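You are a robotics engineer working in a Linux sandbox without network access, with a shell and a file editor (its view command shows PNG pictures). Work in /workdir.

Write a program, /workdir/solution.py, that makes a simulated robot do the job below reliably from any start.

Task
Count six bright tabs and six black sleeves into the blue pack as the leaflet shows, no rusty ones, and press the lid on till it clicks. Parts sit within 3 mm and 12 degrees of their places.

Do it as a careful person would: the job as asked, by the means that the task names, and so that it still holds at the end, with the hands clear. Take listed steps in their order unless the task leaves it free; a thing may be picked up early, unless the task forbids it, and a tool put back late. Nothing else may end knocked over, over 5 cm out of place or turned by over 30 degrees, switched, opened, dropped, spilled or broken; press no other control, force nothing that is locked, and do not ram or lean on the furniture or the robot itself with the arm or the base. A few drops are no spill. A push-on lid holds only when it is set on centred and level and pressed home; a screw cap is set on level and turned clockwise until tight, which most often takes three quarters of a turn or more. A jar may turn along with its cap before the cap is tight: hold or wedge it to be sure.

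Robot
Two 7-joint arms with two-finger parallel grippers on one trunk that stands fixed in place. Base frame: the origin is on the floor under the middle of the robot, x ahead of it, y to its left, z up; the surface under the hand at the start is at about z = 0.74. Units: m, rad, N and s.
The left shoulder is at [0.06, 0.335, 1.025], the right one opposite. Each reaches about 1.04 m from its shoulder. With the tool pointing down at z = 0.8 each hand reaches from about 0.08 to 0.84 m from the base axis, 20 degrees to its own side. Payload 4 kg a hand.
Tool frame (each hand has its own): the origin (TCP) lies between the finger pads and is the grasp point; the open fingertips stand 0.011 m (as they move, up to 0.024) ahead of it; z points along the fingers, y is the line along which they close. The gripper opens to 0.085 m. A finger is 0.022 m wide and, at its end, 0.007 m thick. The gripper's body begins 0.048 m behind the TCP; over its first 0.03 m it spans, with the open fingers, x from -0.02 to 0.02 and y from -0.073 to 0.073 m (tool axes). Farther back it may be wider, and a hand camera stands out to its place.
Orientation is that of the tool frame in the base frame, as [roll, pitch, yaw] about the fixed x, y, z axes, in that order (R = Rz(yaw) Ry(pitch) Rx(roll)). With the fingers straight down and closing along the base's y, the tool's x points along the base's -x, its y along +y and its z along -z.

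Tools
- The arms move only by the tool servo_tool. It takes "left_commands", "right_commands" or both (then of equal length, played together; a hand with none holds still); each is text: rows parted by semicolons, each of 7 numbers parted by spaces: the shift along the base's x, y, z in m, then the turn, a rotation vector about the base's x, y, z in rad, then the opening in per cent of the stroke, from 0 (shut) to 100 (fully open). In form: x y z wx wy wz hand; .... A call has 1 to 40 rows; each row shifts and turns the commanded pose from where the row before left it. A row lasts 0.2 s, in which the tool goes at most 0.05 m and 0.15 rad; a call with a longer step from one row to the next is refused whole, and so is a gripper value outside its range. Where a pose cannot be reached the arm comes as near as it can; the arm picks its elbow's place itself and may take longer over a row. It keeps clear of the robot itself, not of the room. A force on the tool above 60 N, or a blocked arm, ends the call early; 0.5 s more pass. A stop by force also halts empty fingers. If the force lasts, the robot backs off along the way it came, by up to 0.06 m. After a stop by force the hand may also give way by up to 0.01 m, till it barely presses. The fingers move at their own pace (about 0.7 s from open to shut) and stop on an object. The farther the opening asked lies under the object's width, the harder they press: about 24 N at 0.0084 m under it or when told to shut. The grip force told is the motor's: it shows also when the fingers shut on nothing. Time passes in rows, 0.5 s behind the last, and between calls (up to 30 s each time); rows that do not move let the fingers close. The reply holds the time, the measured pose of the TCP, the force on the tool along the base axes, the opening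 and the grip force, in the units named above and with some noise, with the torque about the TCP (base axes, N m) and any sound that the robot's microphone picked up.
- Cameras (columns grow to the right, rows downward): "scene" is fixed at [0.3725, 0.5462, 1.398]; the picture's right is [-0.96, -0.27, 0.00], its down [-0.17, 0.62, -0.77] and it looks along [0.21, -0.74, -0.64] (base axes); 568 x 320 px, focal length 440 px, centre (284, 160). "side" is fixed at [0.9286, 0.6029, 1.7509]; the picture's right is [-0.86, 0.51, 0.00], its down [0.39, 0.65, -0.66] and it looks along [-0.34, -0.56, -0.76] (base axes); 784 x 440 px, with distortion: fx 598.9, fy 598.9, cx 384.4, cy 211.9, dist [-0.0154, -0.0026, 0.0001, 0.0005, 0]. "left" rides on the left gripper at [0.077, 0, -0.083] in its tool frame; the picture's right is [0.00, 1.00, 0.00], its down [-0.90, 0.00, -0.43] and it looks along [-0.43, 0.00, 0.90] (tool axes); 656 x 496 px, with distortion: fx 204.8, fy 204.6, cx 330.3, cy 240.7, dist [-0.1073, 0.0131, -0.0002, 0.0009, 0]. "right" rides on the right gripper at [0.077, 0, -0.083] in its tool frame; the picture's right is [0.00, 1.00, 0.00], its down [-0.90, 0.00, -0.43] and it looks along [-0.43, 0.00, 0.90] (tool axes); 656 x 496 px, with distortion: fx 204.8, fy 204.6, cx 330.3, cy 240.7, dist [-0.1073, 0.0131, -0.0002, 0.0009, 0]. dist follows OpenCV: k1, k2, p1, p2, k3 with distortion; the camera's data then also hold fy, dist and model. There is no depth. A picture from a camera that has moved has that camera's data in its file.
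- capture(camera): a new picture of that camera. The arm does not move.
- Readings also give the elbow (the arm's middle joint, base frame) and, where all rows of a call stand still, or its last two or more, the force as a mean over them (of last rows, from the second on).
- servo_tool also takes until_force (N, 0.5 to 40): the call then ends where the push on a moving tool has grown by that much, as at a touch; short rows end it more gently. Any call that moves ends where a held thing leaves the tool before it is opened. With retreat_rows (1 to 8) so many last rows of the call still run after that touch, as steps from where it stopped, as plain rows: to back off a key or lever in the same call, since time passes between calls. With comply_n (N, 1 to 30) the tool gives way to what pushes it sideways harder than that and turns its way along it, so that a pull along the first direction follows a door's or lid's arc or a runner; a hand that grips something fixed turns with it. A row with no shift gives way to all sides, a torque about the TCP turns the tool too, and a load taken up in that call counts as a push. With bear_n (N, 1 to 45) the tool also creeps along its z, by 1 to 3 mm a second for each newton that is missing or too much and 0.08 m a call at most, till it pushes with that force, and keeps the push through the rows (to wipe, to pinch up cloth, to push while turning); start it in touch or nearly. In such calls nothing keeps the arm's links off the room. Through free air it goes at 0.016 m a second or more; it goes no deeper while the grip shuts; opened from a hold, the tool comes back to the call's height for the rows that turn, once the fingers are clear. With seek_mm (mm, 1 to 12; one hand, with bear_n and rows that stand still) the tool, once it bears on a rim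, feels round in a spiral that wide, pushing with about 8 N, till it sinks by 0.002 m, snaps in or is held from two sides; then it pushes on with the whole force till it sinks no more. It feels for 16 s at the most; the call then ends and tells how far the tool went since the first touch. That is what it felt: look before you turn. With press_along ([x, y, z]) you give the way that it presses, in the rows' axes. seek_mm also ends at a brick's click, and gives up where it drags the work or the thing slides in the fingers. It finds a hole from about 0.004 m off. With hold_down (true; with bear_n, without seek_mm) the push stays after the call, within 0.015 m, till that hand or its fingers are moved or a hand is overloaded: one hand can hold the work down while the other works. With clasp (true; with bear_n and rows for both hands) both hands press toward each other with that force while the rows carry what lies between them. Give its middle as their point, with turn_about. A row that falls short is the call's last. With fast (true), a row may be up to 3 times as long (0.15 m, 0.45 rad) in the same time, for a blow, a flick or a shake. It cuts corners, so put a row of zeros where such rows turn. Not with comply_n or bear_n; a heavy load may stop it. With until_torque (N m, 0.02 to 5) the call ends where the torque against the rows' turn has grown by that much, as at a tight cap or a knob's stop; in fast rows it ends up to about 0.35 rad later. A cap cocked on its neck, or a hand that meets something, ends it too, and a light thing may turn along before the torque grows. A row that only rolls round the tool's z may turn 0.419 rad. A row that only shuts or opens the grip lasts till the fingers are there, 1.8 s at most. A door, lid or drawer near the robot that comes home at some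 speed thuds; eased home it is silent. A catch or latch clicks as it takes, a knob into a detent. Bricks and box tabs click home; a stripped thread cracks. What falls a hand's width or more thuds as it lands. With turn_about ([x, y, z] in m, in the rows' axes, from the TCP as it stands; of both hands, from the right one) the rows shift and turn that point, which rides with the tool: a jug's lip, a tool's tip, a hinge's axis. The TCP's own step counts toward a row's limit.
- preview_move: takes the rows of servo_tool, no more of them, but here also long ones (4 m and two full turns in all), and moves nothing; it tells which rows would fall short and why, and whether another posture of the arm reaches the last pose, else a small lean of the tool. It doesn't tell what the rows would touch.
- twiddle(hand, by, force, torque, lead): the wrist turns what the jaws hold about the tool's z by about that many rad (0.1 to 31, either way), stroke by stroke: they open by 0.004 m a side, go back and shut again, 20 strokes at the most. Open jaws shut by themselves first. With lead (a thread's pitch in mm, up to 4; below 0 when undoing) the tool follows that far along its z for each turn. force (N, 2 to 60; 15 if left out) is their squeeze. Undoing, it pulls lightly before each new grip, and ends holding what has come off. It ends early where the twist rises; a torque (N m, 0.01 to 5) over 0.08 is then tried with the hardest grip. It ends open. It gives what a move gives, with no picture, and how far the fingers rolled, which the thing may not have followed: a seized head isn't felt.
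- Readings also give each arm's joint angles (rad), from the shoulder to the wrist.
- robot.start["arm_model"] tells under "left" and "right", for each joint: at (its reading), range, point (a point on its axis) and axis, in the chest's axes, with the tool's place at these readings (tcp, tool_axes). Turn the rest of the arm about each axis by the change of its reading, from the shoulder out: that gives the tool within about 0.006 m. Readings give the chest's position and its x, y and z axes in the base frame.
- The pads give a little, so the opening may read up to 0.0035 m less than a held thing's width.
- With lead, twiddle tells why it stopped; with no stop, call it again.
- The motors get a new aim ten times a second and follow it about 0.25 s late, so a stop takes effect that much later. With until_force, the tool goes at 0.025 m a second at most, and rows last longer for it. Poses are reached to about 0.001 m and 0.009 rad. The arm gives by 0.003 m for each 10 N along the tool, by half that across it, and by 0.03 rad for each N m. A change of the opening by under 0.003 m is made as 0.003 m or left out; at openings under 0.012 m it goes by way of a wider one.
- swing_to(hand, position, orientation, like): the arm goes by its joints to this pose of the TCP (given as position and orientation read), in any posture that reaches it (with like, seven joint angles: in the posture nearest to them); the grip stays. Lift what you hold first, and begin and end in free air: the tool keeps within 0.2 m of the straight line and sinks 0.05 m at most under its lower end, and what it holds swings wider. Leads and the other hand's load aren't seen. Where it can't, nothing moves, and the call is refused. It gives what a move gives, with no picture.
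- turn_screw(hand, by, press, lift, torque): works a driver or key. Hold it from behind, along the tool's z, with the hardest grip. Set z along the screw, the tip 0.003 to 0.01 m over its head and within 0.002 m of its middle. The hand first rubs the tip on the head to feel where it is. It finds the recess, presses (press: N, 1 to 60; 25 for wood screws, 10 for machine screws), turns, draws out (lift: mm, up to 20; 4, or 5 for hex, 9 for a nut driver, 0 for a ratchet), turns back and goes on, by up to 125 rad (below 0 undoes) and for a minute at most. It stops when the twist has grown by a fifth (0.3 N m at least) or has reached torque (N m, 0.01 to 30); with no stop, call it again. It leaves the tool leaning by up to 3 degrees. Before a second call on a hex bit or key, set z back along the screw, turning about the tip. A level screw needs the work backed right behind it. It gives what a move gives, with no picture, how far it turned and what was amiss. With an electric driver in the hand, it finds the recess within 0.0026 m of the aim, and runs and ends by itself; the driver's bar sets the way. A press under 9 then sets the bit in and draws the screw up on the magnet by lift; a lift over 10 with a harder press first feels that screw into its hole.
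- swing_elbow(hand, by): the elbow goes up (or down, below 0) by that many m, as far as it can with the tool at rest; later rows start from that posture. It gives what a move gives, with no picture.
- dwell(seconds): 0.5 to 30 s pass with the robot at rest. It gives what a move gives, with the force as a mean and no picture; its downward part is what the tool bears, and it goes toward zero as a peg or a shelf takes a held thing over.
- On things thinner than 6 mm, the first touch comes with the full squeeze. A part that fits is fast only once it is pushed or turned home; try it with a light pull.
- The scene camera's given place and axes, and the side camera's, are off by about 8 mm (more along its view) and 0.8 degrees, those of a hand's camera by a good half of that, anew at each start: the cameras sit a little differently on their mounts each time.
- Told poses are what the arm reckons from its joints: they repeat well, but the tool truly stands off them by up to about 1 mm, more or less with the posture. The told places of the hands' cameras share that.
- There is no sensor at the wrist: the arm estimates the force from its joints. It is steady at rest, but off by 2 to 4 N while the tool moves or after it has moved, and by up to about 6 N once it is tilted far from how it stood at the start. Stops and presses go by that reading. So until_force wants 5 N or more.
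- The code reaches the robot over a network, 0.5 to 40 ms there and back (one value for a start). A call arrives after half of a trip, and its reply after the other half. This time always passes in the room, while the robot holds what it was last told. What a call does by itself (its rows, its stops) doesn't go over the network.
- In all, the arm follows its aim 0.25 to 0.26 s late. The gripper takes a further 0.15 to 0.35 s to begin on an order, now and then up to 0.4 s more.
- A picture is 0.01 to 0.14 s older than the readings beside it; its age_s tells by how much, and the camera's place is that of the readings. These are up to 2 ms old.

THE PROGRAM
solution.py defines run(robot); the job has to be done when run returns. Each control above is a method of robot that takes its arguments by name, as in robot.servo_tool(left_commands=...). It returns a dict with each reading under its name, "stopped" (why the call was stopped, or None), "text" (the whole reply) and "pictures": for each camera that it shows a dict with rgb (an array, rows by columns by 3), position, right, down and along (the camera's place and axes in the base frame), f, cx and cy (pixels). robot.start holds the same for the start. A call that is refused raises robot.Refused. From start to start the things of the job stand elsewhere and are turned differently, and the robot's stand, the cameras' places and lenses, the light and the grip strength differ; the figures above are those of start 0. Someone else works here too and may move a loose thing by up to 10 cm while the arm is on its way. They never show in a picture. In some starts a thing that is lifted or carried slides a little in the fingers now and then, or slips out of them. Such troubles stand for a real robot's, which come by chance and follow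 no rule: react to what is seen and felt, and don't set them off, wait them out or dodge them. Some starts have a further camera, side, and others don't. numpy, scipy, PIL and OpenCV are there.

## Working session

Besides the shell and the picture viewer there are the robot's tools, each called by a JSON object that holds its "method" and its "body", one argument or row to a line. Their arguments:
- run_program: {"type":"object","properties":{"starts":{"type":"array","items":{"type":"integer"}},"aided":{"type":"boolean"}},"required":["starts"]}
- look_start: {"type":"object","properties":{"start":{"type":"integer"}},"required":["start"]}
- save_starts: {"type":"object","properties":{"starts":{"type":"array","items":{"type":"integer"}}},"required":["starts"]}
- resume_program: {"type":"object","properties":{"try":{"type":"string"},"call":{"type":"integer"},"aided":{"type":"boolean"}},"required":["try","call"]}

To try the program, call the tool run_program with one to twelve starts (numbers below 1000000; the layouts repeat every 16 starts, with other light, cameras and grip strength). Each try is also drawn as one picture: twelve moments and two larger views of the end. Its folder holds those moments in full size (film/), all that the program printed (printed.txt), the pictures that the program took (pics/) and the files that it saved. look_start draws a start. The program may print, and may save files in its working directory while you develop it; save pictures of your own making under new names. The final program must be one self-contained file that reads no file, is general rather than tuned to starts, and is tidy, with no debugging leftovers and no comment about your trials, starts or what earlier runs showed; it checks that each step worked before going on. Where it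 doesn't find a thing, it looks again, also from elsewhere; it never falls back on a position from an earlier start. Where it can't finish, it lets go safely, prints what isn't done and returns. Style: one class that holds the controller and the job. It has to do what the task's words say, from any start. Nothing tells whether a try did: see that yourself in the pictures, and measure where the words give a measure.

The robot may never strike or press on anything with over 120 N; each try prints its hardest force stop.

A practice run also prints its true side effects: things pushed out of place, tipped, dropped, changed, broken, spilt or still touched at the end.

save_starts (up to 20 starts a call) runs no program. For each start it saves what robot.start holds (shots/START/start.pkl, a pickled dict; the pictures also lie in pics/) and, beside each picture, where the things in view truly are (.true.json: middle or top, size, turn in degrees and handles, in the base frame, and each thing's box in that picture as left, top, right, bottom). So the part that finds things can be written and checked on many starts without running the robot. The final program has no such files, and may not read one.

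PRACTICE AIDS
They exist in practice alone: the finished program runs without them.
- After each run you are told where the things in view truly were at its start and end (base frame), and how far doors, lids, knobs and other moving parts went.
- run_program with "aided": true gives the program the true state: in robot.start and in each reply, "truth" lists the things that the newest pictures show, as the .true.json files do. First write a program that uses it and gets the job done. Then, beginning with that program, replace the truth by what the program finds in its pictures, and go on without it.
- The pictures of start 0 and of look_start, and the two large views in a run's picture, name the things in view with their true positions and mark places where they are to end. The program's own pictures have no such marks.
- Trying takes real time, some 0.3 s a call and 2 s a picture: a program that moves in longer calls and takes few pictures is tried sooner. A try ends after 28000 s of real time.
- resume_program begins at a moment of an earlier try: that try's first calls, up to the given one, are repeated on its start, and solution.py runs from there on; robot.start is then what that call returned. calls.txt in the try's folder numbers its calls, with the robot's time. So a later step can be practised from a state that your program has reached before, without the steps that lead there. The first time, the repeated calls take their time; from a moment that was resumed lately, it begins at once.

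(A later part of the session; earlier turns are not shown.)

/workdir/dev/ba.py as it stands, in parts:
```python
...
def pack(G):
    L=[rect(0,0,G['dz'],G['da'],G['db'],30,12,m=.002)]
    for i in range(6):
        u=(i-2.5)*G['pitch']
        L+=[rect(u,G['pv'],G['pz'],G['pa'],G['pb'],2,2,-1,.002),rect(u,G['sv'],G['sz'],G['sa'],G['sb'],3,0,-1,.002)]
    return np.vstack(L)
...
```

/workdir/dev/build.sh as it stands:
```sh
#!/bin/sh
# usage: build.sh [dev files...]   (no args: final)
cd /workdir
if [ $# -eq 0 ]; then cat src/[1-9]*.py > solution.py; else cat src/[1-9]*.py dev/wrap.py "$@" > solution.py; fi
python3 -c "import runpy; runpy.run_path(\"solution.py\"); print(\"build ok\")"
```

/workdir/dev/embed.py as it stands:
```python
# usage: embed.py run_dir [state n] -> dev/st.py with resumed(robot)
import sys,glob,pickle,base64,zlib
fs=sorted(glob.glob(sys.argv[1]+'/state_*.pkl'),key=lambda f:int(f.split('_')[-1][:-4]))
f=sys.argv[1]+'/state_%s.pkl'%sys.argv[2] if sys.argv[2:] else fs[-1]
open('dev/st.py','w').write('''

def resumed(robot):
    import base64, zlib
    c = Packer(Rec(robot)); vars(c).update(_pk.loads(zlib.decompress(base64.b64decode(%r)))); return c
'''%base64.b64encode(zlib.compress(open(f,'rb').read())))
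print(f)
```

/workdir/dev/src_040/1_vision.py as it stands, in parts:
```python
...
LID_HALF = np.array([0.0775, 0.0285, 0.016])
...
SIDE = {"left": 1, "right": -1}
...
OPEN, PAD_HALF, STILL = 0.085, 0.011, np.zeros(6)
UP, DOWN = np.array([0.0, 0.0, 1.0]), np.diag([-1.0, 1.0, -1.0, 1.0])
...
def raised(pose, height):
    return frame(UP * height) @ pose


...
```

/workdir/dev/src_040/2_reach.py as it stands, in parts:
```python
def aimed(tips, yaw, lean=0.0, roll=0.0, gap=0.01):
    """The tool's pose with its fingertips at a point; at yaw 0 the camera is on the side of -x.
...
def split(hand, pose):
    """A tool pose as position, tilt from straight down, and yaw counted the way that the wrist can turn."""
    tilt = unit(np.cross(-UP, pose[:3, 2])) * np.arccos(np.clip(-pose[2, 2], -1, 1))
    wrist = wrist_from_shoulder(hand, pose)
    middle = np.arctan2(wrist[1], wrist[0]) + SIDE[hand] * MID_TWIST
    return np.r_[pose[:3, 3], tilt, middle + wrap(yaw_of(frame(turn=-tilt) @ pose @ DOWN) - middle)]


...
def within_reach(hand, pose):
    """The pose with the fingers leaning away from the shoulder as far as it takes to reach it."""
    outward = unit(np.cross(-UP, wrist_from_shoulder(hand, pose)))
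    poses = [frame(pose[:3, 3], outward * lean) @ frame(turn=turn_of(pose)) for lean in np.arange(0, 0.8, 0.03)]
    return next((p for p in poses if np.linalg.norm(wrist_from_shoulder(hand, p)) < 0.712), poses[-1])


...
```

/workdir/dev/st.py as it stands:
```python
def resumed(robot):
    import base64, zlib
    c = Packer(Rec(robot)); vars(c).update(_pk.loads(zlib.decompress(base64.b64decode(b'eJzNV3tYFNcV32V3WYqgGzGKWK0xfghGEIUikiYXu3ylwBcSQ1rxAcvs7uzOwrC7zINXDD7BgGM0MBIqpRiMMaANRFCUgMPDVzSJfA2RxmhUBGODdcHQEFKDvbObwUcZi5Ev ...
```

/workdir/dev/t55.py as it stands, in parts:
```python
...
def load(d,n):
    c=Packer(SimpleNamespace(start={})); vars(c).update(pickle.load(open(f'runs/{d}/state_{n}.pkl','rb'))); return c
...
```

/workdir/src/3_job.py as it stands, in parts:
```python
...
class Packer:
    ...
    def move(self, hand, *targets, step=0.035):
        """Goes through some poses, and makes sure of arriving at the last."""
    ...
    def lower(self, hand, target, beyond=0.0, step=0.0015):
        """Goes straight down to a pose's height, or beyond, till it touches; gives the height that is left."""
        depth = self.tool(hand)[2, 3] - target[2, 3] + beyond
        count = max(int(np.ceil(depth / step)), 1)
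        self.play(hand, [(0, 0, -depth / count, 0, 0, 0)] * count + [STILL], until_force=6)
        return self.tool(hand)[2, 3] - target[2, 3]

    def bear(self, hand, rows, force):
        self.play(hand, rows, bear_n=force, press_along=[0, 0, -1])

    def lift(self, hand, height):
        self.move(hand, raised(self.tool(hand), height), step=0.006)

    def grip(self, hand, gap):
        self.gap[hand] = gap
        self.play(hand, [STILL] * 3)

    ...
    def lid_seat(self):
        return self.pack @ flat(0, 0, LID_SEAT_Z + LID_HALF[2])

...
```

View /workdir/dev/a.png

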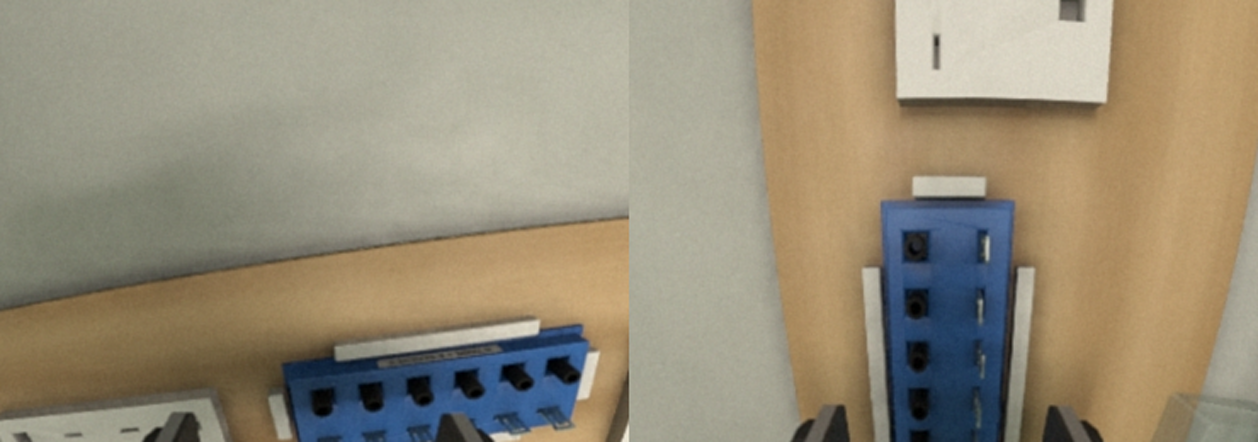

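{"method": "run_program", "body": {
  "starts": [106,104],
  "aided": true
}}

```text
start 106: the program ran to its end; ended at 589 s after 361 calls; force stops 0; side effects: none; picture: runs/043_start106/film.png
truly, at the start (base frame, m): black plastic sleeve middle [0.761, 0.104, 0.759], turned 126.0 degrees; black plastic sleeve middle [0.575, -0.004, 0.75], turned 178.0 degrees; bright steel tab middle [0.727, 0.078, 0.764], turned -94.0 degrees; black plastic sleeve middle [0.775, 0.022, 0.759], turned 129.0 degrees; black plastic sleeve middle [0.587, -0.336, 0.759], turned -50.0 degrees; bright steel tab middle [0.654, -0.27, 0.764], turned -94.0 degrees; bright steel tab middle [0.651, -0.306, 0.764], turned -94.0 degrees; black plastic sleeve middle [0.654, -0.205, 0.759], turned 48.0 degrees; black plastic sleeve middle [0.682, -0.426, 0.75], turned -119.0 degrees; bright steel tab middle [0.7, -0.327, 0.764], turned -94.0 degrees; clear pack lid middle [0.786, -0.21, 0.765], turned 86.0 degrees; rusty reject tab middle [0.705, -0.255, 0.764], turned -94.0 degrees; blue pack middle [0.67, -0.104, 0.755], turned -94.0 degrees; counting work board middle [0.7, -0.106, 0.75], turned -94.0 degrees
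truly, at the end (base frame, m): bright steel tab middle [0.686, -0.07, 0.765], turned -94.0 degrees; black plastic sleeve middle [0.658, -0.067, 0.762], turned 87.0 degrees; bright steel tab middle [0.684, -0.093, 0.765], turned -94.0 degrees; black plastic sleeve middle [0.657, -0.091, 0.762], turned -94.0 degrees; bright steel tab middle [0.687, -0.046, 0.765], turned -92.0 degrees; black plastic sleeve middle [0.659, -0.044, 0.762], turned -93.0 degrees; black plastic sleeve middle [0.651, -0.162, 0.762], turned 86.0 degrees; bright steel tab middle [0.681, -0.14, 0.765], turned -94.0 degrees; bright steel tab middle [0.683, -0.116, 0.765], turned -94.0 degrees; black plastic sleeve middle [0.655, -0.115, 0.762], turned 87.0 degrees; black plastic sleeve middle [0.653, -0.139, 0.762], turned -94.0 degrees; bright steel tab middle [0.678, -0.163, 0.765], turned -94.0 degrees; clear pack lid middle [0.669, -0.104, 0.768], turned 86.0 degrees; rusty reject tab middle [0.705, -0.255, 0.764], turned -94.0 degrees; blue pack middle [0.669, -0.104, 0.755], turned -94.0 degrees; rusty reject tab middle [0.676, 0.063, 0.764], turned -94.0 degrees
Done: six tabs and six sleeves are packed, and the lid clicked.
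cpu 16

start 104: the program ran to its end; ended at 577 s after 365 calls; force stops 0; side effects: none; picture: runs/043_start104/film.png
truly, at the start (base frame, m): black plastic sleeve middle [0.761, 0.214, 0.759], turned -133.0 degrees; black plastic sleeve middle [0.584, 0.213, 0.75], turned 67.0 degrees; black plastic sleeve middle [0.63, -0.209, 0.759], turned -84.0 degrees; black plastic sleeve middle [0.559, -0.284, 0.75], turned 54.0 degrees; bright steel tab middle [0.652, -0.216, 0.764], turned -94.0 degrees; bright steel tab middle [0.649, -0.252, 0.764], turned -94.0 degrees; black plastic sleeve middle [0.832, -0.049, 0.75], turned -48.0 degrees; black plastic sleeve middle [0.644, -0.328, 0.75], turned 35.0 degrees; bright steel tab middle [0.698, -0.273, 0.764], turned -94.0 degrees; clear pack lid middle [0.761, -0.056, 0.765], turned -94.0 degrees; rusty reject tab middle [0.676, 0.117, 0.764], turned -94.0 degrees; rusty reject tab middle [0.703, -0.201, 0.764], turned -94.0 degrees; blue pack middle [0.669, -0.05, 0.755], turned -94.0 degrees; counting work board middle [0.699, -0.052, 0.75], turned -94.0 degrees
truly, at the end (base frame, m): bright steel tab middle [0.682, -0.037, 0.765], turned -94.0 degrees; black plastic sleeve middle [0.658, -0.012, 0.762], turned -95.0 degrees; bright steel tab middle [0.685, -0.014, 0.765], turned -95.0 degrees; black plastic sleeve middle [0.656, -0.036, 0.762], turned 86.0 degrees; bright steel tab middle [0.686, 0.01, 0.765], turned -94.0 degrees; black plastic sleeve middle [0.65, -0.106, 0.762], turned -95.0 degrees; black plastic sleeve middle [0.654, -0.059, 0.762], turned 85.0 degrees; bright steel tab middle [0.676, -0.107, 0.765], turned -94.0 degrees; bright steel tab middle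 [0.681, -0.061, 0.765], turned -94.0 degrees; black plastic sleeve middle [0.659, 0.012, 0.762], turned -97.0 degrees; black plastic sleeve middle [0.652, -0.082, 0.762], turned 86.0 degrees; bright steel tab middle [0.679, -0.084, 0.765], turned -94.0 degrees; clear pack lid middle [0.668, -0.048, 0.768], turned -94.0 degrees; rusty reject tab middle [0.703, -0.201, 0.764], turned -94.0 degrees; rusty reject tab middle [0.676, 0.117, 0.764], turned -94.0 degrees; blue pack middle [0.668, -0.048, 0.755], turned -94.0 degrees
Done: six tabs and six sleeves are packed, and the lid clicked.
cpu 18
```

```bash
cd /workdir && cat > dev/t71.py <<'EOF'
import sys, re, glob, numpy as np
w = lambda a: (a + 90) % 180 - 90
rows = []
for f in sorted(glob.glob('runs/*/log.txt')):
    if int(f[5:8]) < int(sys.argv[1]): continue
    last = None; lefts = []; gap = None
    for i, l in enumerate(open(f)):
        if l.startswith('= refit'):
            m = re.findall(r'y(-?\d+),t(\d+)', l); truth = int(m[0][0]) if len(m) == 1 else None
        if l.startswith('> pick '):
            m = re.search(r'lean(\d+)/\d+ \((\S+),y(-?\d+) s([\d.]+)', l); last = m and (int(m[3]), int(m[1]), m[2], float(m[4]), i); lefts = []
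        if l.startswith('= left'): lefts.append(float(l.split()[2]))
        if 'until_force' in l: F = re.search(r'F (\[.*?\]) gap (\S+)', l)
        if l.startswith('= packed') and last and last[3] > .5:
            m = re.findall(r'762,y(-?\d+),t(\d+)', l)
            if len(m) == 1 and truth is not None: rows.append((w(int(m[0][0])), w(truth - last[0]), last[1], f[5:-8], last[4], last[2], last[3], lefts, F[1], F[2]))
a = np.array([r[:3] for r in rows], float)
print(len(a), 'packed sd', a[:, 0].std(), 'est sd', a[:, 1].std(), 'slope', np.polyfit(a[:, 1], a[:, 0], 1))
print(np.bincount(np.abs(a[:, 0]).astype(int)), np.bincount(np.abs(a[:, 1]).astype(int)))
for r in rows:
    if abs(r[0]) >= 4 or abs(r[1]) >= 7: print(*r)
EOF
python3 dev/t71.py 18
```

```text
294 packed sd 0.9989350616263682 est sd 1.4846344596973424 slope [ 0.36375756 -0.23066708]
[121 134  36   2   1] [ 80 131  61  15   4   3]
-4 -4 0 041_start91 301 119.7,-125.2,750.5 0.99 [0.6, 0.6] [-1.4, -0.7, 1.6] 0.0084
```

```bash
cd /workdir && for r in 042_start106 043_start106 042_start107; do echo $r; n=$(grep -n capture runs/$r/calls.txt | tail -1 | cut -d: -f1); sed -n "$n,\$p" runs/$r/calls.txt | awk 'NR>1{printf "%.1f%s ", $2-t, ($4=="servo_tool"?"":substr($4,1,2))} {t=$2}END{print ""}'; done; n=$(grep -n capture runs/043_start106/log.txt | tail -1 | cut -d: -f1); sed -n "$n,\$p" runs/043_start106/log.txt | cut -c1-175 | sed "s/'press_along': \[0, 0, -1\]//"
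```

```text
042_start106
1.9 2.1 2.2 1.5 3.4 1.2 0.9 2.7 1.5 1.9 2.1 0.9 3.1 2.5 2.5 1.9 1.5 2.7 0.9 
043_start106
1.9 0.9 0.9 0.9 2.1 2.2 1.5 3.5 1.1 0.9 2.7 1.5 1.9 2.0 0.9 2.8 2.6 2.5 2.5 1.9 1.7 0.9 2.9 1.1 2.5 2.5 1.9 1.6 2.5 0.9 
042_start107
1.8 0.9 1.0 0.9 2.1 2.0 1.5 1.8 1.9 2.3 1.1 2.7 1.1 1.0 2.4 1.1 0.9 2.7 1.7 1.9 2.0 3.5 2.5 2.9 2.6 1.9 1.1 2.7 1.3 
  #331 capture right 
> pick right cost0.4 lean0/0 (-150.3,-219.4,756.7,y1 s0.87)
  #332 servo r t=535.4 [0.4905, 0.0582, 0.7924] F [-0.6, -0.1, -0.1] gap 0.0721 0.1   
  #333 servo r t=536.3 [0.4904, 0.0594, 0.7926] F [-0.6, 0.3, -0.5] gap 0.0721 0.2   
  #334 servo r t=537.2 [0.4906, 0.0581, 0.7925] F [-0.2, 0.5, -1.1] gap 0.0721 0.0   
  #335 servo r t=538.1 [0.4906, 0.059, 0.7924] F [-0.5, 0.6, -0.9] gap 0.0721 0.0   
  #336 servo r t=540.2 [0.4906, 0.0597, 0.7724] F [-1.4, 1.4, -0.2] gap 0.0721 0.0 {'until_force': 6}  
= left -0.0
  #337 servo r t=542.4 [0.4904, 0.0598, 0.7727] F [-1.0, 1.55, 0.02] gap 0.0536 22.8   
= lid (-150.3,-219.4,756.7,y1 s0.87) (-150.6,-218.8,756,y181,t0)
> insert right cost0.4 lean0/0 (-150.3,-219.4,756.7,y1 s0.87)
  #338 servo r t=543.9 [0.4903, 0.059, 0.7928] F [-0.9, 1.5, -1.0] gap 0.0536 22.2   
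  #339 servo r t=547.4 [0.6704, -0.104, 0.8126] F [-0.5, 0.4, 0.9] gap 0.0567 36.4   
  #340 servo r t=548.5 [0.6694, -0.1042, 0.8014] F [0.7, 1.2, -0.9] gap 0.0567 36.9   
  #341 servo r t=549.4 [0.6705, -0.1042, 0.8015] F [1.3, 1.0, -0.6] gap 0.0567 36.8   
  #342 servo r t=552.1 [0.6713, -0.1036, 0.789] F [0.4, 0.5, 1.4] gap 0.0567 36.6 {'until_force': 6}  
= left 4.3
  #343 servo r t=553.6 [0.6709, -0.1039, 0.7882] F [0.78, 0.43, 0.27] gap 0.0721 0.0   
  #344 servo r t=555.5 [0.6711, -0.1038, 0.8231] F [-1.4, 1.3, -1.5] gap 0.0721 0.0   
> press_lid right
  #345 servo r t=557.5 [0.671, -0.1038, 0.8229] F [-1.46, 1.29, -1.49] gap 0.0 27.2   
  #346 servo r t=558.4 [0.6698, -0.1046, 0.8217] F [-0.3, 1.0, -0.5] gap 0.0 26.7   
  #347 servo r t=561.2 [0.6701, -0.1042, 0.811] F [-0.1, 0.7, 1.4] gap 0.0 27.1 {'until_force': 6} stopped in row 12 (right hand): FORCE 
= left 1.2
  #348 servo r t=563.8 [0.6701, -0.1039, 0.8105] F [-5.13, -1.06, 13.27] gap 0.0 27.1 {'bear_n': 15, }  
  #349 servo r t=566.3 [0.67, -0.1035, 0.81] F [-11.37, -3.57, 28.1] gap 0.0 27.1 {'bear_n': 30, }  
  #350 servo r t=568.8 [0.6692, -0.1031, 0.8089] F [-17.99, -5.17, 43.12] gap 0.0 27.0 {'bear_n': 45, }  
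  #351 servo r t=570.7 [0.6708, -0.1031, 0.8105] F [-1.0, 1.2, 3.5] gap 0.0 26.7   
  #352 servo r t=572.4 [0.669, -0.1046, 0.8364] F [-0.5, 1.3, -0.9] gap 0.0 27.4   
  #353 servo r t=573.3 [0.6698, -0.104, 0.8212] F [-0.8, 2.6, 0.2] gap 0.0 27.2   
  #354 servo r t=576.2 [0.6704, -0.1032, 0.8086] F [-1.4, 1.1, 3.2] gap 0.0 26.9 {'until_force': 6}  
= left -1.2
  #355 servo r t=577.3 [0.6688, -0.1035, 0.8085] F [-0.3, 2.5, 3.8] gap 0.0 27.1 {'bear_n': 5, }  
  #356 servo r t=579.8 [0.6695, -0.1032, 0.8082] F [-3.08, 1.05, 13.54] gap 0.0 26.7 {'bear_n': 15, }  
  #357 servo r t=582.3 [0.67, -0.1029, 0.8069] F [-7.76, -1.35, 27.93] gap 0.0 26.5 {'bear_n': 30, }  {'heard': 'snap'}
  #358 servo r t=584.2 [0.6669, -0.1037, 0.8145] F [0.1, 1.2, -0.9] gap 0.0 27.6   
  #359 servo r t=585.8 [0.6701, -0.1023, 0.8371] F [-0.8, 0.2, -1.2] gap 0.0 27.3   
> let_go
> park right
  #360 servo r t=588.3 [0.424, -0.2545, 0.9852] F [0.4, 1.6, -0.6] gap 0.0 27.2   
  #361 servo r t=589.2 [0.399, -0.2696, 0.9994] F [-0.5, 1.2, -0.5] gap 0.0 27.0   
```

```bash
cd /workdir && cat > dev/t72.py <<'EOF'
import sys, glob, pickle, numpy as np
w = lambda a: (a + 90) % 180 - 90
N = 0
for f in sorted(glob.glob('runs/*/rec.pkl')):
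    if not int(sys.argv[1]) <= int(f[5:8]) <= int(sys.argv[2]): continue
    h = open(f, 'rb'); seen = {}; n = -1; pack = None; lidon = False
    while True:
        try: name, kw, o = pickle.load(h); n += 1
        except Exception: break
        if name not in ('capture', 'start'): continue
        T = o.get('truth') or []
        for t in T:
            if 'blue' in t['name']: pack = t
        if not pack: continue
        for t in T:
            if 'lid' in t['name']: lidon = np.linalg.norm(np.subtract(t['centre'], pack['centre'])) < .02
        for t in T:
            d = np.subtract(t['centre'], pack['centre'])
            if 'sleeve' in t['name'] and abs(t['centre'][2] - .762) < .0011 and np.hypot(*d[:2]) < .07:
                k = int(np.floor(d[1] / .02355)); y = w(t['yaw'] - pack['yaw'])
                if k in seen and lidon and not seen[k][2]: N += 1
                if k in seen and abs(y - seen[k][0]) >= 3: print(f[5:-8], k, seen[k], '->', (y, n, lidon))
                seen[k] = y, n, bool(lidon)
print('after lid', N)
EOF
timeout 560 python3 dev/t72.py 15 43
```

```text
016_start43 0 (-2.0, 697, False) -> (1.0, 727, np.False_)
027_start1 -2 (-1.0, 581, False) -> (-8.0, 595, np.False_)
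030_start11 -3 (0.0, 495, False) -> (-3.0, 508, np.False_)
030_start12 0 (-3.0, 944, False) -> (0.0, 957, np.False_)
030_start3 -2 (1.0, 403, False) -> (-4.0, 417, np.False_)
030_start3 -2 (-4.0, 458, False) -> (0.0, 470, np.False_)
030_start8 1 (0.0, 717, False) -> (-9.0, 809, np.False_)
after lid 12
```

```bash
cd /workdir && sh_() { a=$(grep -n "#$2 " runs/$1/log.txt | cut -d: -f1); b=$(grep -n "#$3 " runs/$1/log.txt | cut -d: -f1); sed -n "$((a-$4)),${b}p" runs/$1/log.txt | cut -c1-135; echo; }; sh_ 027_start1 581 595 4; sh_ 030_start3 403 417 4
```

```text
  #577 servo r t=859.8 [0.4001, -0.2696, 1.0] F [-2.1, 0.4, 2.0] gap 0.0848 0.0   
  #578 servo l t=863.7 [0.644, -0.012, 0.8648] F [-3.4, -1.3, 0.0] gap 0.0724 0.0   
  #579 capture left 
  #580 servo l t=864.9 [0.644, -0.0126, 0.8274] F [-0.8, -0.5, 0.4] gap 0.0724 0.0   
  #581 capture left 
> pick left cost3.8 lean18/14 (-4.1,7.8,760.6,y3 s0.75)
  #582 servo l t=867.4 [0.6486, -0.0154, 0.8165] F [-4.3, -0.2, 0.6] gap 0.0724 0.1   
  #583 servo l t=868.5 [0.6479, -0.014, 0.8049] F [-1.5, 0.4, 2.2] gap 0.0724 0.0   
  #584 servo l t=869.4 [0.6493, -0.0152, 0.8056] F [-2.9, 0.1, 1.3] gap 0.0724 0.0   
  #585 servo l t=870.3 [0.6482, -0.0161, 0.8055] F [-1.9, 0.5, 1.2] gap 0.0724 0.1   
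  #586 servo l t=871.2 [0.6486, -0.0144, 0.8058] F [-1.8, -0.5, 0.3] gap 0.0724 0.1   
  #587 servo l t=873.3 [0.6485, -0.0146, 0.7857] F [-4.1, -0.7, 1.8] gap 0.0724 0.0 {'until_force': 6}  
= left -0.2
  #588 servo l t=875.5 [0.6482, -0.0146, 0.7865] F [-4.21, -0.59, 2.5] gap 0.0544 19.7   
= lid (-4.1,7.8,760.6,y3 s0.75) (-5.7,9.4,774,y2,t12)
> set_down left cost3.8 lean18/14 (-4.1,7.8,760.6,y3 s0.75)
  #589 servo l t=877.2 [0.6486, -0.014, 0.8067] F [-3.0, -0.5, -1.3] gap 0.0547 19.9   
  #590 servo l t=879.5 [0.4649, -0.082, 0.8064] F [-2.4, -0.5, 0.1] gap 0.0547 20.1   
  #591 servo l t=883.4 [0.465, -0.0822, 0.7757] F [-3.0, 0.5, 1.9] gap 0.0544 20.3 {'until_force': 6}  
= left -6.1
  #592 servo l t=885.1 [0.4651, -0.0822, 0.7758] F [-3.03, 0.41, 2.21] gap 0.0724 0.0   
  #593 servo l t=887.0 [0.4651, -0.0821, 0.8112] F [-2.6, -0.2, -2.7] gap 0.0724 0.0   
> step
  #594 servo l t=889.1 [0.6078, -0.028, 0.8136] F [-1.8, 0.9, 0.1] gap 0.0724 0.1   
  #595 capture left 

> pick_lid right cost1.8 lean6/6 (96.1,108.4,765.3,y172 s0.87)
  #400 servo r t=602.0 [0.7391, -0.0874, 0.8519] F [-0.3, -1.3, 0.0] gap 0.0719 0.0   
  #401 capture right 
  #402 servo r t=603.2 [0.7385, -0.0868, 0.8166] F [-0.8, -1.4, 0.2] gap 0.0719 0.1   
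  #403 capture right 
> pick right cost1.8 lean6/6 (96.1,108.2,765.2,y172 s0.87)
  #404 servo r t=605.1 [0.7387, -0.0866, 0.8015] F [-0.8, -1.1, 0.3] gap 0.0719 0.1   
  #405 servo r t=606.0 [0.7393, -0.088, 0.8018] F [-0.6, -2.4, 0.8] gap 0.0719 0.0   
  #406 servo r t=607.0 [0.7393, -0.0869, 0.8017] F [1.1, -1.7, -0.9] gap 0.0719 0.0   
  #407 servo r t=609.1 [0.7391, -0.0867, 0.7828] F [0.2, -1.3, 0.4] gap 0.0719 0.0 {'until_force': 6}  
= left 0.9
  #408 servo r t=611.1 [0.7392, -0.0866, 0.7836] F [0.18, -1.46, 1.79] gap 0.0543 15.0   
= lid (96.1,108.2,765.2,y172 s0.87) (96.0,108.2,765,y172,t0)
  #409 servo r t=612.6 [0.7392, -0.0872, 0.8031] F [0.1, -1.0, -0.9] gap 0.0543 14.6   
  #410 servo r t=614.3 [0.5972, 0.0034, 0.8293] F [-0.3, -0.9, -0.4] gap 0.0728 0.0   
= dropped 3 6
!! step dropped on purpose
> let_go
  #411 servo r t=615.5 [0.5973, 0.0035, 0.8293] F [-0.93, -0.49, 0.04] gap 0.0728 0.2   
  #412 servo r t=617.4 [0.5975, 0.0034, 0.8652] F [-0.4, -0.6, -1.9] gap 0.0728 0.0   
> park right
  #413 servo r t=619.2 [0.4892, -0.1457, 0.9384] F [0.6, -0.4, -0.3] gap 0.0728 0.1   
  #414 servo r t=621.1 [0.4362, -0.2196, 0.9757] F [-1.1, -1.0, 0.1] gap 0.0728 0.1   
  #415 servo r t=622.2 [0.4, -0.2698, 1.0] F [0.5, -1.0, 0.1] gap 0.0728 0.1   
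> take_stock
> tour left
  #416 servo l t=624.9 [0.598, 0.0064, 0.8996] F [-1.2, 2.1, 0.1] gap 0.0851 0.1   
  #417 capture left 
```

```bash
cd /workdir && n=$(grep -n '> insert' runs/041_start93/log.txt | tail -1 | cut -d: -f1); sed -n "$n,\$p" runs/041_start93/log.txt | cut -c1-175 | sed "s/'press_along': \[0, 0, -1\]//"; for r in runs/041_*; do echo $r $(grep -B1 "snap" $r/log.txt | sed 's/.*t=[0-9.]* //; s/gap.*bear_n.:/ /; s/, .press.*//' | cut -c1-60) $(grep "= left" $r/log.txt | tail -2 | cut -c7-); done; ls runs/041_start93 | grep state | sort -t_ -k2 -n | tail -3
```

```text
> insert left cost0.6 lean0/0 (-106.5,-176.5,756.6,y4 s0.66)
  #458 servo l t=656.0 [0.4802, 0.0846, 0.792] F [0.3, 0.2, -1.4] gap 0.0533 21.7   
  #459 servo l t=658.6 [0.636, -0.0039, 0.8127] F [-0.5, 0.5, -1.3] gap 0.0562 31.8   
  #460 servo l t=659.7 [0.6371, -0.003, 0.8023] F [-0.4, 0.5, 0.3] gap 0.0569 40.8   
  #461 servo l t=660.6 [0.6367, -0.0038, 0.8024] F [-0.2, 0.6, -0.2] gap 0.0569 40.7   
  #462 servo l t=663.4 [0.6374, -0.0041, 0.7869] F [0.0, 0.5, 0.7] gap 0.0569 40.3 {'until_force': 6}  
= left 2.2
  #463 servo l t=664.9 [0.6374, -0.0041, 0.7869] F [-0.2, 0.56, 0.95] gap 0.072 0.0   
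  #464 servo l t=666.8 [0.6372, -0.004, 0.8223] F [0.7, -0.4, -2.2] gap 0.072 0.0   
> press_lid left
  #465 servo l t=668.8 [0.6372, -0.0041, 0.8221] F [0.61, -0.31, -2.19] gap 0.0 32.3   
  #466 servo l t=669.7 [0.6366, -0.0038, 0.8223] F [0.4, 0.1, -1.4] gap 0.0 31.5   
  #467 servo l t=672.6 [0.6373, -0.004, 0.8088] F [0.1, 1.1, 2.6] gap 0.0 31.5 {'until_force': 6}  
= left -1.0
  #468 servo l t=675.2 [0.6379, -0.0048, 0.808] F [-3.47, 3.15, 13.33] gap 0.0 30.4 {'bear_n': 15, }  
  #469 servo l t=677.7 [0.6377, -0.0048, 0.8071] F [-8.17, 6.13, 27.93] gap 0.0 31.1 {'bear_n': 30, }  {'heard': 'snap'}
  #470 servo l t=679.6 [0.6364, -0.0038, 0.8142] F [-0.5, -0.6, -2.2] gap 0.0 32.2   
  #471 servo l t=681.1 [0.6375, -0.0042, 0.8366] F [-0.5, 1.3, -2.4] gap 0.0 32.1   
> let_go
> park left
  #472 servo l t=684.3 [0.3998, 0.2691, 1.0] F [0.4, 1.5, -1.9] gap 0.0 31.8   
runs/041_start89 [0.6625, -0.1319, 0.8089] F [-2.88, 0.38, 13.77] 15 [0.6635, -0.1316, 0.8077] F [-7.85, -2.19, 27.99] 30 4.0 -0.4
runs/041_start90 [0.6697, -0.1034, 0.8083] F [-3.79, -1.59, 13.44] 15 [0.6701, -0.1029, 0.8073] F [-9.1, -3.37, 27.68] 30 2.2 -0.9
runs/041_start91 = left 1.9 [0.6801, 0.0147, 0.8079] F [-1.13, 0.95, 11.82] 15 4.8 1.9
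runs/041_start92 = left 2.0 [0.6861, 0.011, 0.8081] F [-3.11, 3.36, 11.49] 15 4.0 2.0
runs/041_start93 [0.6379, -0.0048, 0.808] F [-3.47, 3.15, 13.33] 15 [0.6377, -0.0048, 0.8071] F [-8.17, 6.13, 27.93] 30 2.2 -1.0
runs/041_start94 [0.5791, -0.0619, 0.8091] F [0.1, -0.9, 4.5] 5 [0.5795, -0.0621, 0.8076] F [-1.96, -2.11, 13.04] 15 1.8 -0.8
runs/041_start95 [0.5859, -0.0926, 0.8083] F [-5.24, -3.0, 13.4] 15 [0.5865, -0.0923, 0.8072] F [-8.89, -4.25, 28.3] 30 3.7 -0.8
runs/041_start96 [0.6067, -0.0797, 0.8094] F [-2.29, -2.48, 13.38] 15 [0.6069, -0.0794, 0.8084] F [-7.88, -5.75, 28.07] 30 4.0 0.2
runs/041_start97 [0.6069, -0.0284, 0.8088] F [-3.16, 3.61, 13.59] 15 [0.6077, -0.0281, 0.8072] F [-7.96, 7.59, 28.0] 30 2.8 -0.7
runs/041_start98 [0.5742, -0.0443, 0.8084] F [-3.01, -1.95, 14.29] 15 [0.574, -0.0445, 0.807] F [-7.79, -5.39, 28.14] 30 4.9 -1.1
state_397.pkl
state_444.pkl
state_471.pkl
```

```bash
cd /workdir && cat > dev/exp13.py <<'EOF'


def run(robot):
    c = resumed(robot); h = c.working = HAND; c.gap[h] = .072
    def show(tag):
        s = c.state; T = []
        for cam in (h, 'scene'): T += c.robot.capture(camera=cam).get('truth') or []
        pk = next(t for t in T if 'blue' in t['name'])
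        S = sorted({(round(t['centre'][1], 3), round((t['yaw'] - pk['yaw'] + 90) % 180 - 90)) for t in T if 'sleeve' in t['name']})
        print(tag, s[h + '_position'], s[h + '_force'], s.get('heard', ''), pk['centre'], [y for _, y in S], [t['centre'] for t in T if 'lid' in t['name']][:1])
    c.grip(h, 0); show('start')
    top = within_reach(h, c.lid_seat() @ aimed(UP * LID_HALF[2], np.pi / 2 * (1 + SIDE[h])))
    c.move(h, raised(top, .012)); c.lower(h, top, beyond=.004); show('touch')
    for F in (15, 30, 45):
        c.bear(h, [STILL] * 10, F); show(F)
        if 'snap' in c.sounds: break
    c.lift(h, .03); show('lift')
HAND = 'left'
EOF
python3 dev/embed.py runs/041_start93 444 && sh dev/build.sh dev/st.py dev/exp13.py
```

```text
runs/041_start93/state_444.pkl
build ok
```

{"method": "resume_program", "body": {
  "try": "041_start93",
  "call": 464,
  "aided": true
}}

```text
start 93: the program ran to its end; ended at 682 s after 17 calls; force stops 0; side effects: none; picture: runs/044_start93/film.png
truly, at the start (base frame, m): bright steel tab middle [0.605, 0.232, 0.764], turned -84.0 degrees; black plastic sleeve middle [0.754, 0.088, 0.759], turned 129.0 degrees; bright steel tab middle [0.617, 0.125, 0.764], turned -84.0 degrees; black plastic sleeve middle [0.518, 0.024, 0.75], turned -90.0 degrees; bright steel tab middle [0.661, 0.184, 0.764], turned -84.0 degrees; black plastic sleeve middle [0.591, 0.09, 0.759], turned -39.0 degrees; black plastic sleeve middle [0.781, -0.238, 0.759], turned -12.0 degrees; bright steel tab middle [0.651, -0.171, 0.764], turned -84.0 degrees; bright steel tab middle [0.655, -0.207, 0.764], turned -84.0 degrees; black plastic sleeve middle [0.616, -0.206, 0.759], turned 94.0 degrees; black plastic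 sleeve middle [0.563, -0.173, 0.75], turned -64.0 degrees; bright steel tab middle [0.707, -0.219, 0.764], turned -84.0 degrees; clear pack lid middle [0.773, -0.097, 0.765], turned -105.0 degrees; rusty reject tab middle [0.613, 0.161, 0.764], turned -84.0 degrees; blue pack middle [0.637, -0.005, 0.755], turned -84.0 degrees; counting work board middle [0.667, -0.001, 0.75], turned -84.0 degrees
truly, at the end (base frame, m): bright steel tab middle [0.65, 0.008, 0.765], turned -84.0 degrees; black plastic sleeve middle [0.618, 0.052, 0.762], turned 101.0 degrees; black plastic sleeve middle [0.623, 0.005, 0.762], turned -87.0 degrees; bright steel tab middle [0.645, 0.055, 0.765], turned -85.0 degrees; black plastic sleeve middle [0.62, 0.029, 0.762], turned -85.0 degrees; black plastic sleeve middle [0.631, -0.065, 0.762], turned 87.0 degrees; bright steel tab middle [0.655, -0.038, 0.765], turned -84.0 degrees; bright steel tab middle [0.652, -0.015, 0.765], turned -83.0 degrees; black plastic sleeve middle [0.626, -0.018, 0.762], turned 98.0 degrees; black plastic sleeve middle [0.629, -0.042, 0.762], turned -85.0 degrees; bright steel tab middle [0.658, -0.061, 0.765], turned -84.0 degrees; clear pack lid middle [0.637, -0.005, 0.768], turned -84.0 degrees; blue pack middle [0.637, -0.005, 0.755], turned -84.0 degrees; counting work board middle [0.667, -0.001, 0.75], turned -84.0 degrees; rusty reject tab middle [0.699, -0.148, 0.764], turned -84.0 degrees; counted pack leaflet middle [0.933, 0.012, 0.873], turned -82.0 degrees
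start [0.6374, -0.004, 0.822] [0.7, -0.1, -2.3]  [0.638, -0.005, 0.755] [-9, -1, 2, -3, -1, 5] [[0.637, -0.004, 0.769]]
touch [0.6368, -0.0043, 0.8087] [-0.4, 1.0, 2.4]  [0.638, -0.005, 0.755] [-9, -1, 2, -3, -1, 5] [[0.638, -0.005, 0.769]]
15 [0.6377, -0.0049, 0.8079] [-4.2, 3.5, 14.7]  [0.638, -0.005, 0.755] [-9, -1, 2, -3, -1, 5] [[0.638, -0.005, 0.769]]
30 [0.6377, -0.0051, 0.8074] [-8.6, 5.3, 29.1] snap [0.639, -0.006, 0.755] [-9, -1, 2, -3, -1, 5] [[0.639, -0.006, 0.768]]
lift [0.6379, -0.0049, 0.8375] [-0.3, 0.8, -2.2]  [0.637, -0.005, 0.755] [-9, -1, 2, -3, -1, 5] [[0.637, -0.005, 0.768]]
```

```bash
cd /workdir && python3 - <<'EOF'
import pickle, numpy as np
h = open('runs/041_start93/rec.pkl', 'rb'); n = -1; prev = None
while True:
    try: name, kw, o = pickle.load(h); n += 1
    except Exception: break
    if name == 'capture' and n > 340:
        S = sorted((t['centre'][1], t['centre'][2], round((t['yaw'] + 84 + 90) % 180 - 90)) for t in o['truth'] if 'sleeve' in t['name'])
        if S != prev and len(S) > 3: print(n, S); prev = S
EOF
sed -n 562,574p runs/041_start93/log.txt | cut -c1-200
```

```text
347 [(-0.238, 0.759, 72), (-0.04, 0.793, 3), (-0.016, 0.762, 1), (0.007, 0.762, 1), (0.03, 0.762, 2), (0.054, 0.762, 0)]
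356 [(-0.238, 0.759, 72), (-0.041, 0.762, 2), (-0.017, 0.762, 1), (0.007, 0.762, 1), (0.03, 0.762, 2), (0.054, 0.762, 0)]
376 [(-0.063, 0.793, 0), (-0.041, 0.762, 2), (-0.017, 0.762, 1), (0.007, 0.762, 1), (0.03, 0.762, 2), (0.054, 0.762, 0)]
382 [(-0.063, 0.762, 0), (-0.041, 0.762, 2), (-0.017, 0.762, 1), (0.007, 0.762, 1), (0.03, 0.762, 2), (0.054, 0.762, 0)]
  #389 servo r t=565.9 [0.7719, -0.102, 0.8056] F [-2.2, 0.0, -1.3] gap 0.072 0.0   
  #390 servo r t=566.8 [0.7728, -0.1007, 0.806] F [-1.6, 0.2, -1.5] gap 0.072 0.0   
  #391 servo r t=567.8 [0.7735, -0.1023, 0.8057] F [-1.3, 0.8, -1.8] gap 0.072 0.1   
  #392 servo r t=568.7 [0.7715, -0.1007, 0.8052] F [-0.9, 0.3, -1.1] gap 0.072 0.0   
  #393 servo r t=570.8 [0.7721, -0.1007, 0.7858] F [-1.7, 0.0, -1.1] gap 0.072 0.0 {'until_force': 6}  
= left 0.3
  #394 servo r t=573.2 [0.7723, -0.1013, 0.7868] F [-1.78, -0.84, 0.54] gap 0.0536 21.5   
= lid (106.9,95.2,765.7,y-22 s0.83) (107.0,94.7,765,y-21,t0)
> set_down right cost2.7 lean14/14 (106.9,95.2,765.7,y-22 s0.83)
  #395 servo r t=574.8 [0.7719, -0.1006, 0.8059] F [-1.7, -0.8, -2.1] gap 0.0536 21.2   
  #396 servo r t=576.8 [0.6267, -0.014, 0.857] F [-1.0, -0.5, -1.3] gap 0.0536 21.3   
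  #397 servo r t=578.6 [0.4807, 0.0732, 0.8001] F [-1.3, -0.9, -2.6] gap 0.0479 0.1  stopped in row 8 (right hand): the held thing left the tool 
!! step a part slipped from the fingers
```

```bash
cd /workdir && sh dev/build.sh && cmp solution.py dev/final_v1.py && echo same && wc -l solution.py && ls dev runs | head -150
```

```text
build ok
same
1626 solution.py
dev:
a.png
b.png
ba.pkl
ba.py
base.py
build.sh
cal_005_start0.cache
cal_005_start11.cache
cal_005_start9.cache
cal_006_start17.cache
cal_006_start18.cache
cal_006_start19.cache
cal_006_start20.cache
cal_006_start21.cache
cal_006_start23.cache
cal_006_start24.cache
cal_006_start26.cache
cal_006_start28.cache
cal_006_start29.cache
cal_006_start30.cache
cal_006_start31.cache
cap.py
cfg.py
cfg0.py
collect.py
down.cache
drop.py
ed.py
elb.pkl
embed.py
exp1.py
exp10.py
exp11.py
exp12.py
exp13.py
exp2.py
exp3.py
exp4.py
exp5.py
exp6.py
exp7.py
exp8.py
exp9.py
exph.py
fallen.cache
final_018.py
final_v1.py
flat.cache
geo.py
held.py
main.py
o1.txt
o2.txt
pack.cache
rec.py
rows334.npy
rv.py
show.py
show.sh
show2.sh
show3.sh
slips.py
src_024
src_033
src_040
src_v1
st.py
stop.py
summ.py
t10.py
t11.py
t12.py
t13.py
t14.py
t15.py
t16.py
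t17.py
t18.py
t19.py
t2.py
t20.py
t21.py
t22.py
t23.py
t24.py
t25.py
t26.py
t27.py
t28.py
t29.py
t3.py
t30.py
t31.py
t32.py
t33.py
t34.py
t35.py
t36.py
t37.py
t38.py
t39.py
t4.py
t40.py
t41.py
t42.py
t43.py
t44.py
t45.py
t5.py
t50.py
t51.py
t52.py
t53.py
t54.py
t55.py
t56.py
t57.py
t58.py
t59.py
t6.py
t60.py
t61.py
t62.py
t63.py
t64.py
t65.py
t66.py
t67.py
t68.py
t69.py
t7.py
t70.py
t71.py
t72.py
t8.py
t9.py
t_sl.py
tv.py
wrap.py

runs:
002_start0
003_start0
004_start0
005_start0
005_start11
005_start9
006_start17
006_start18
```

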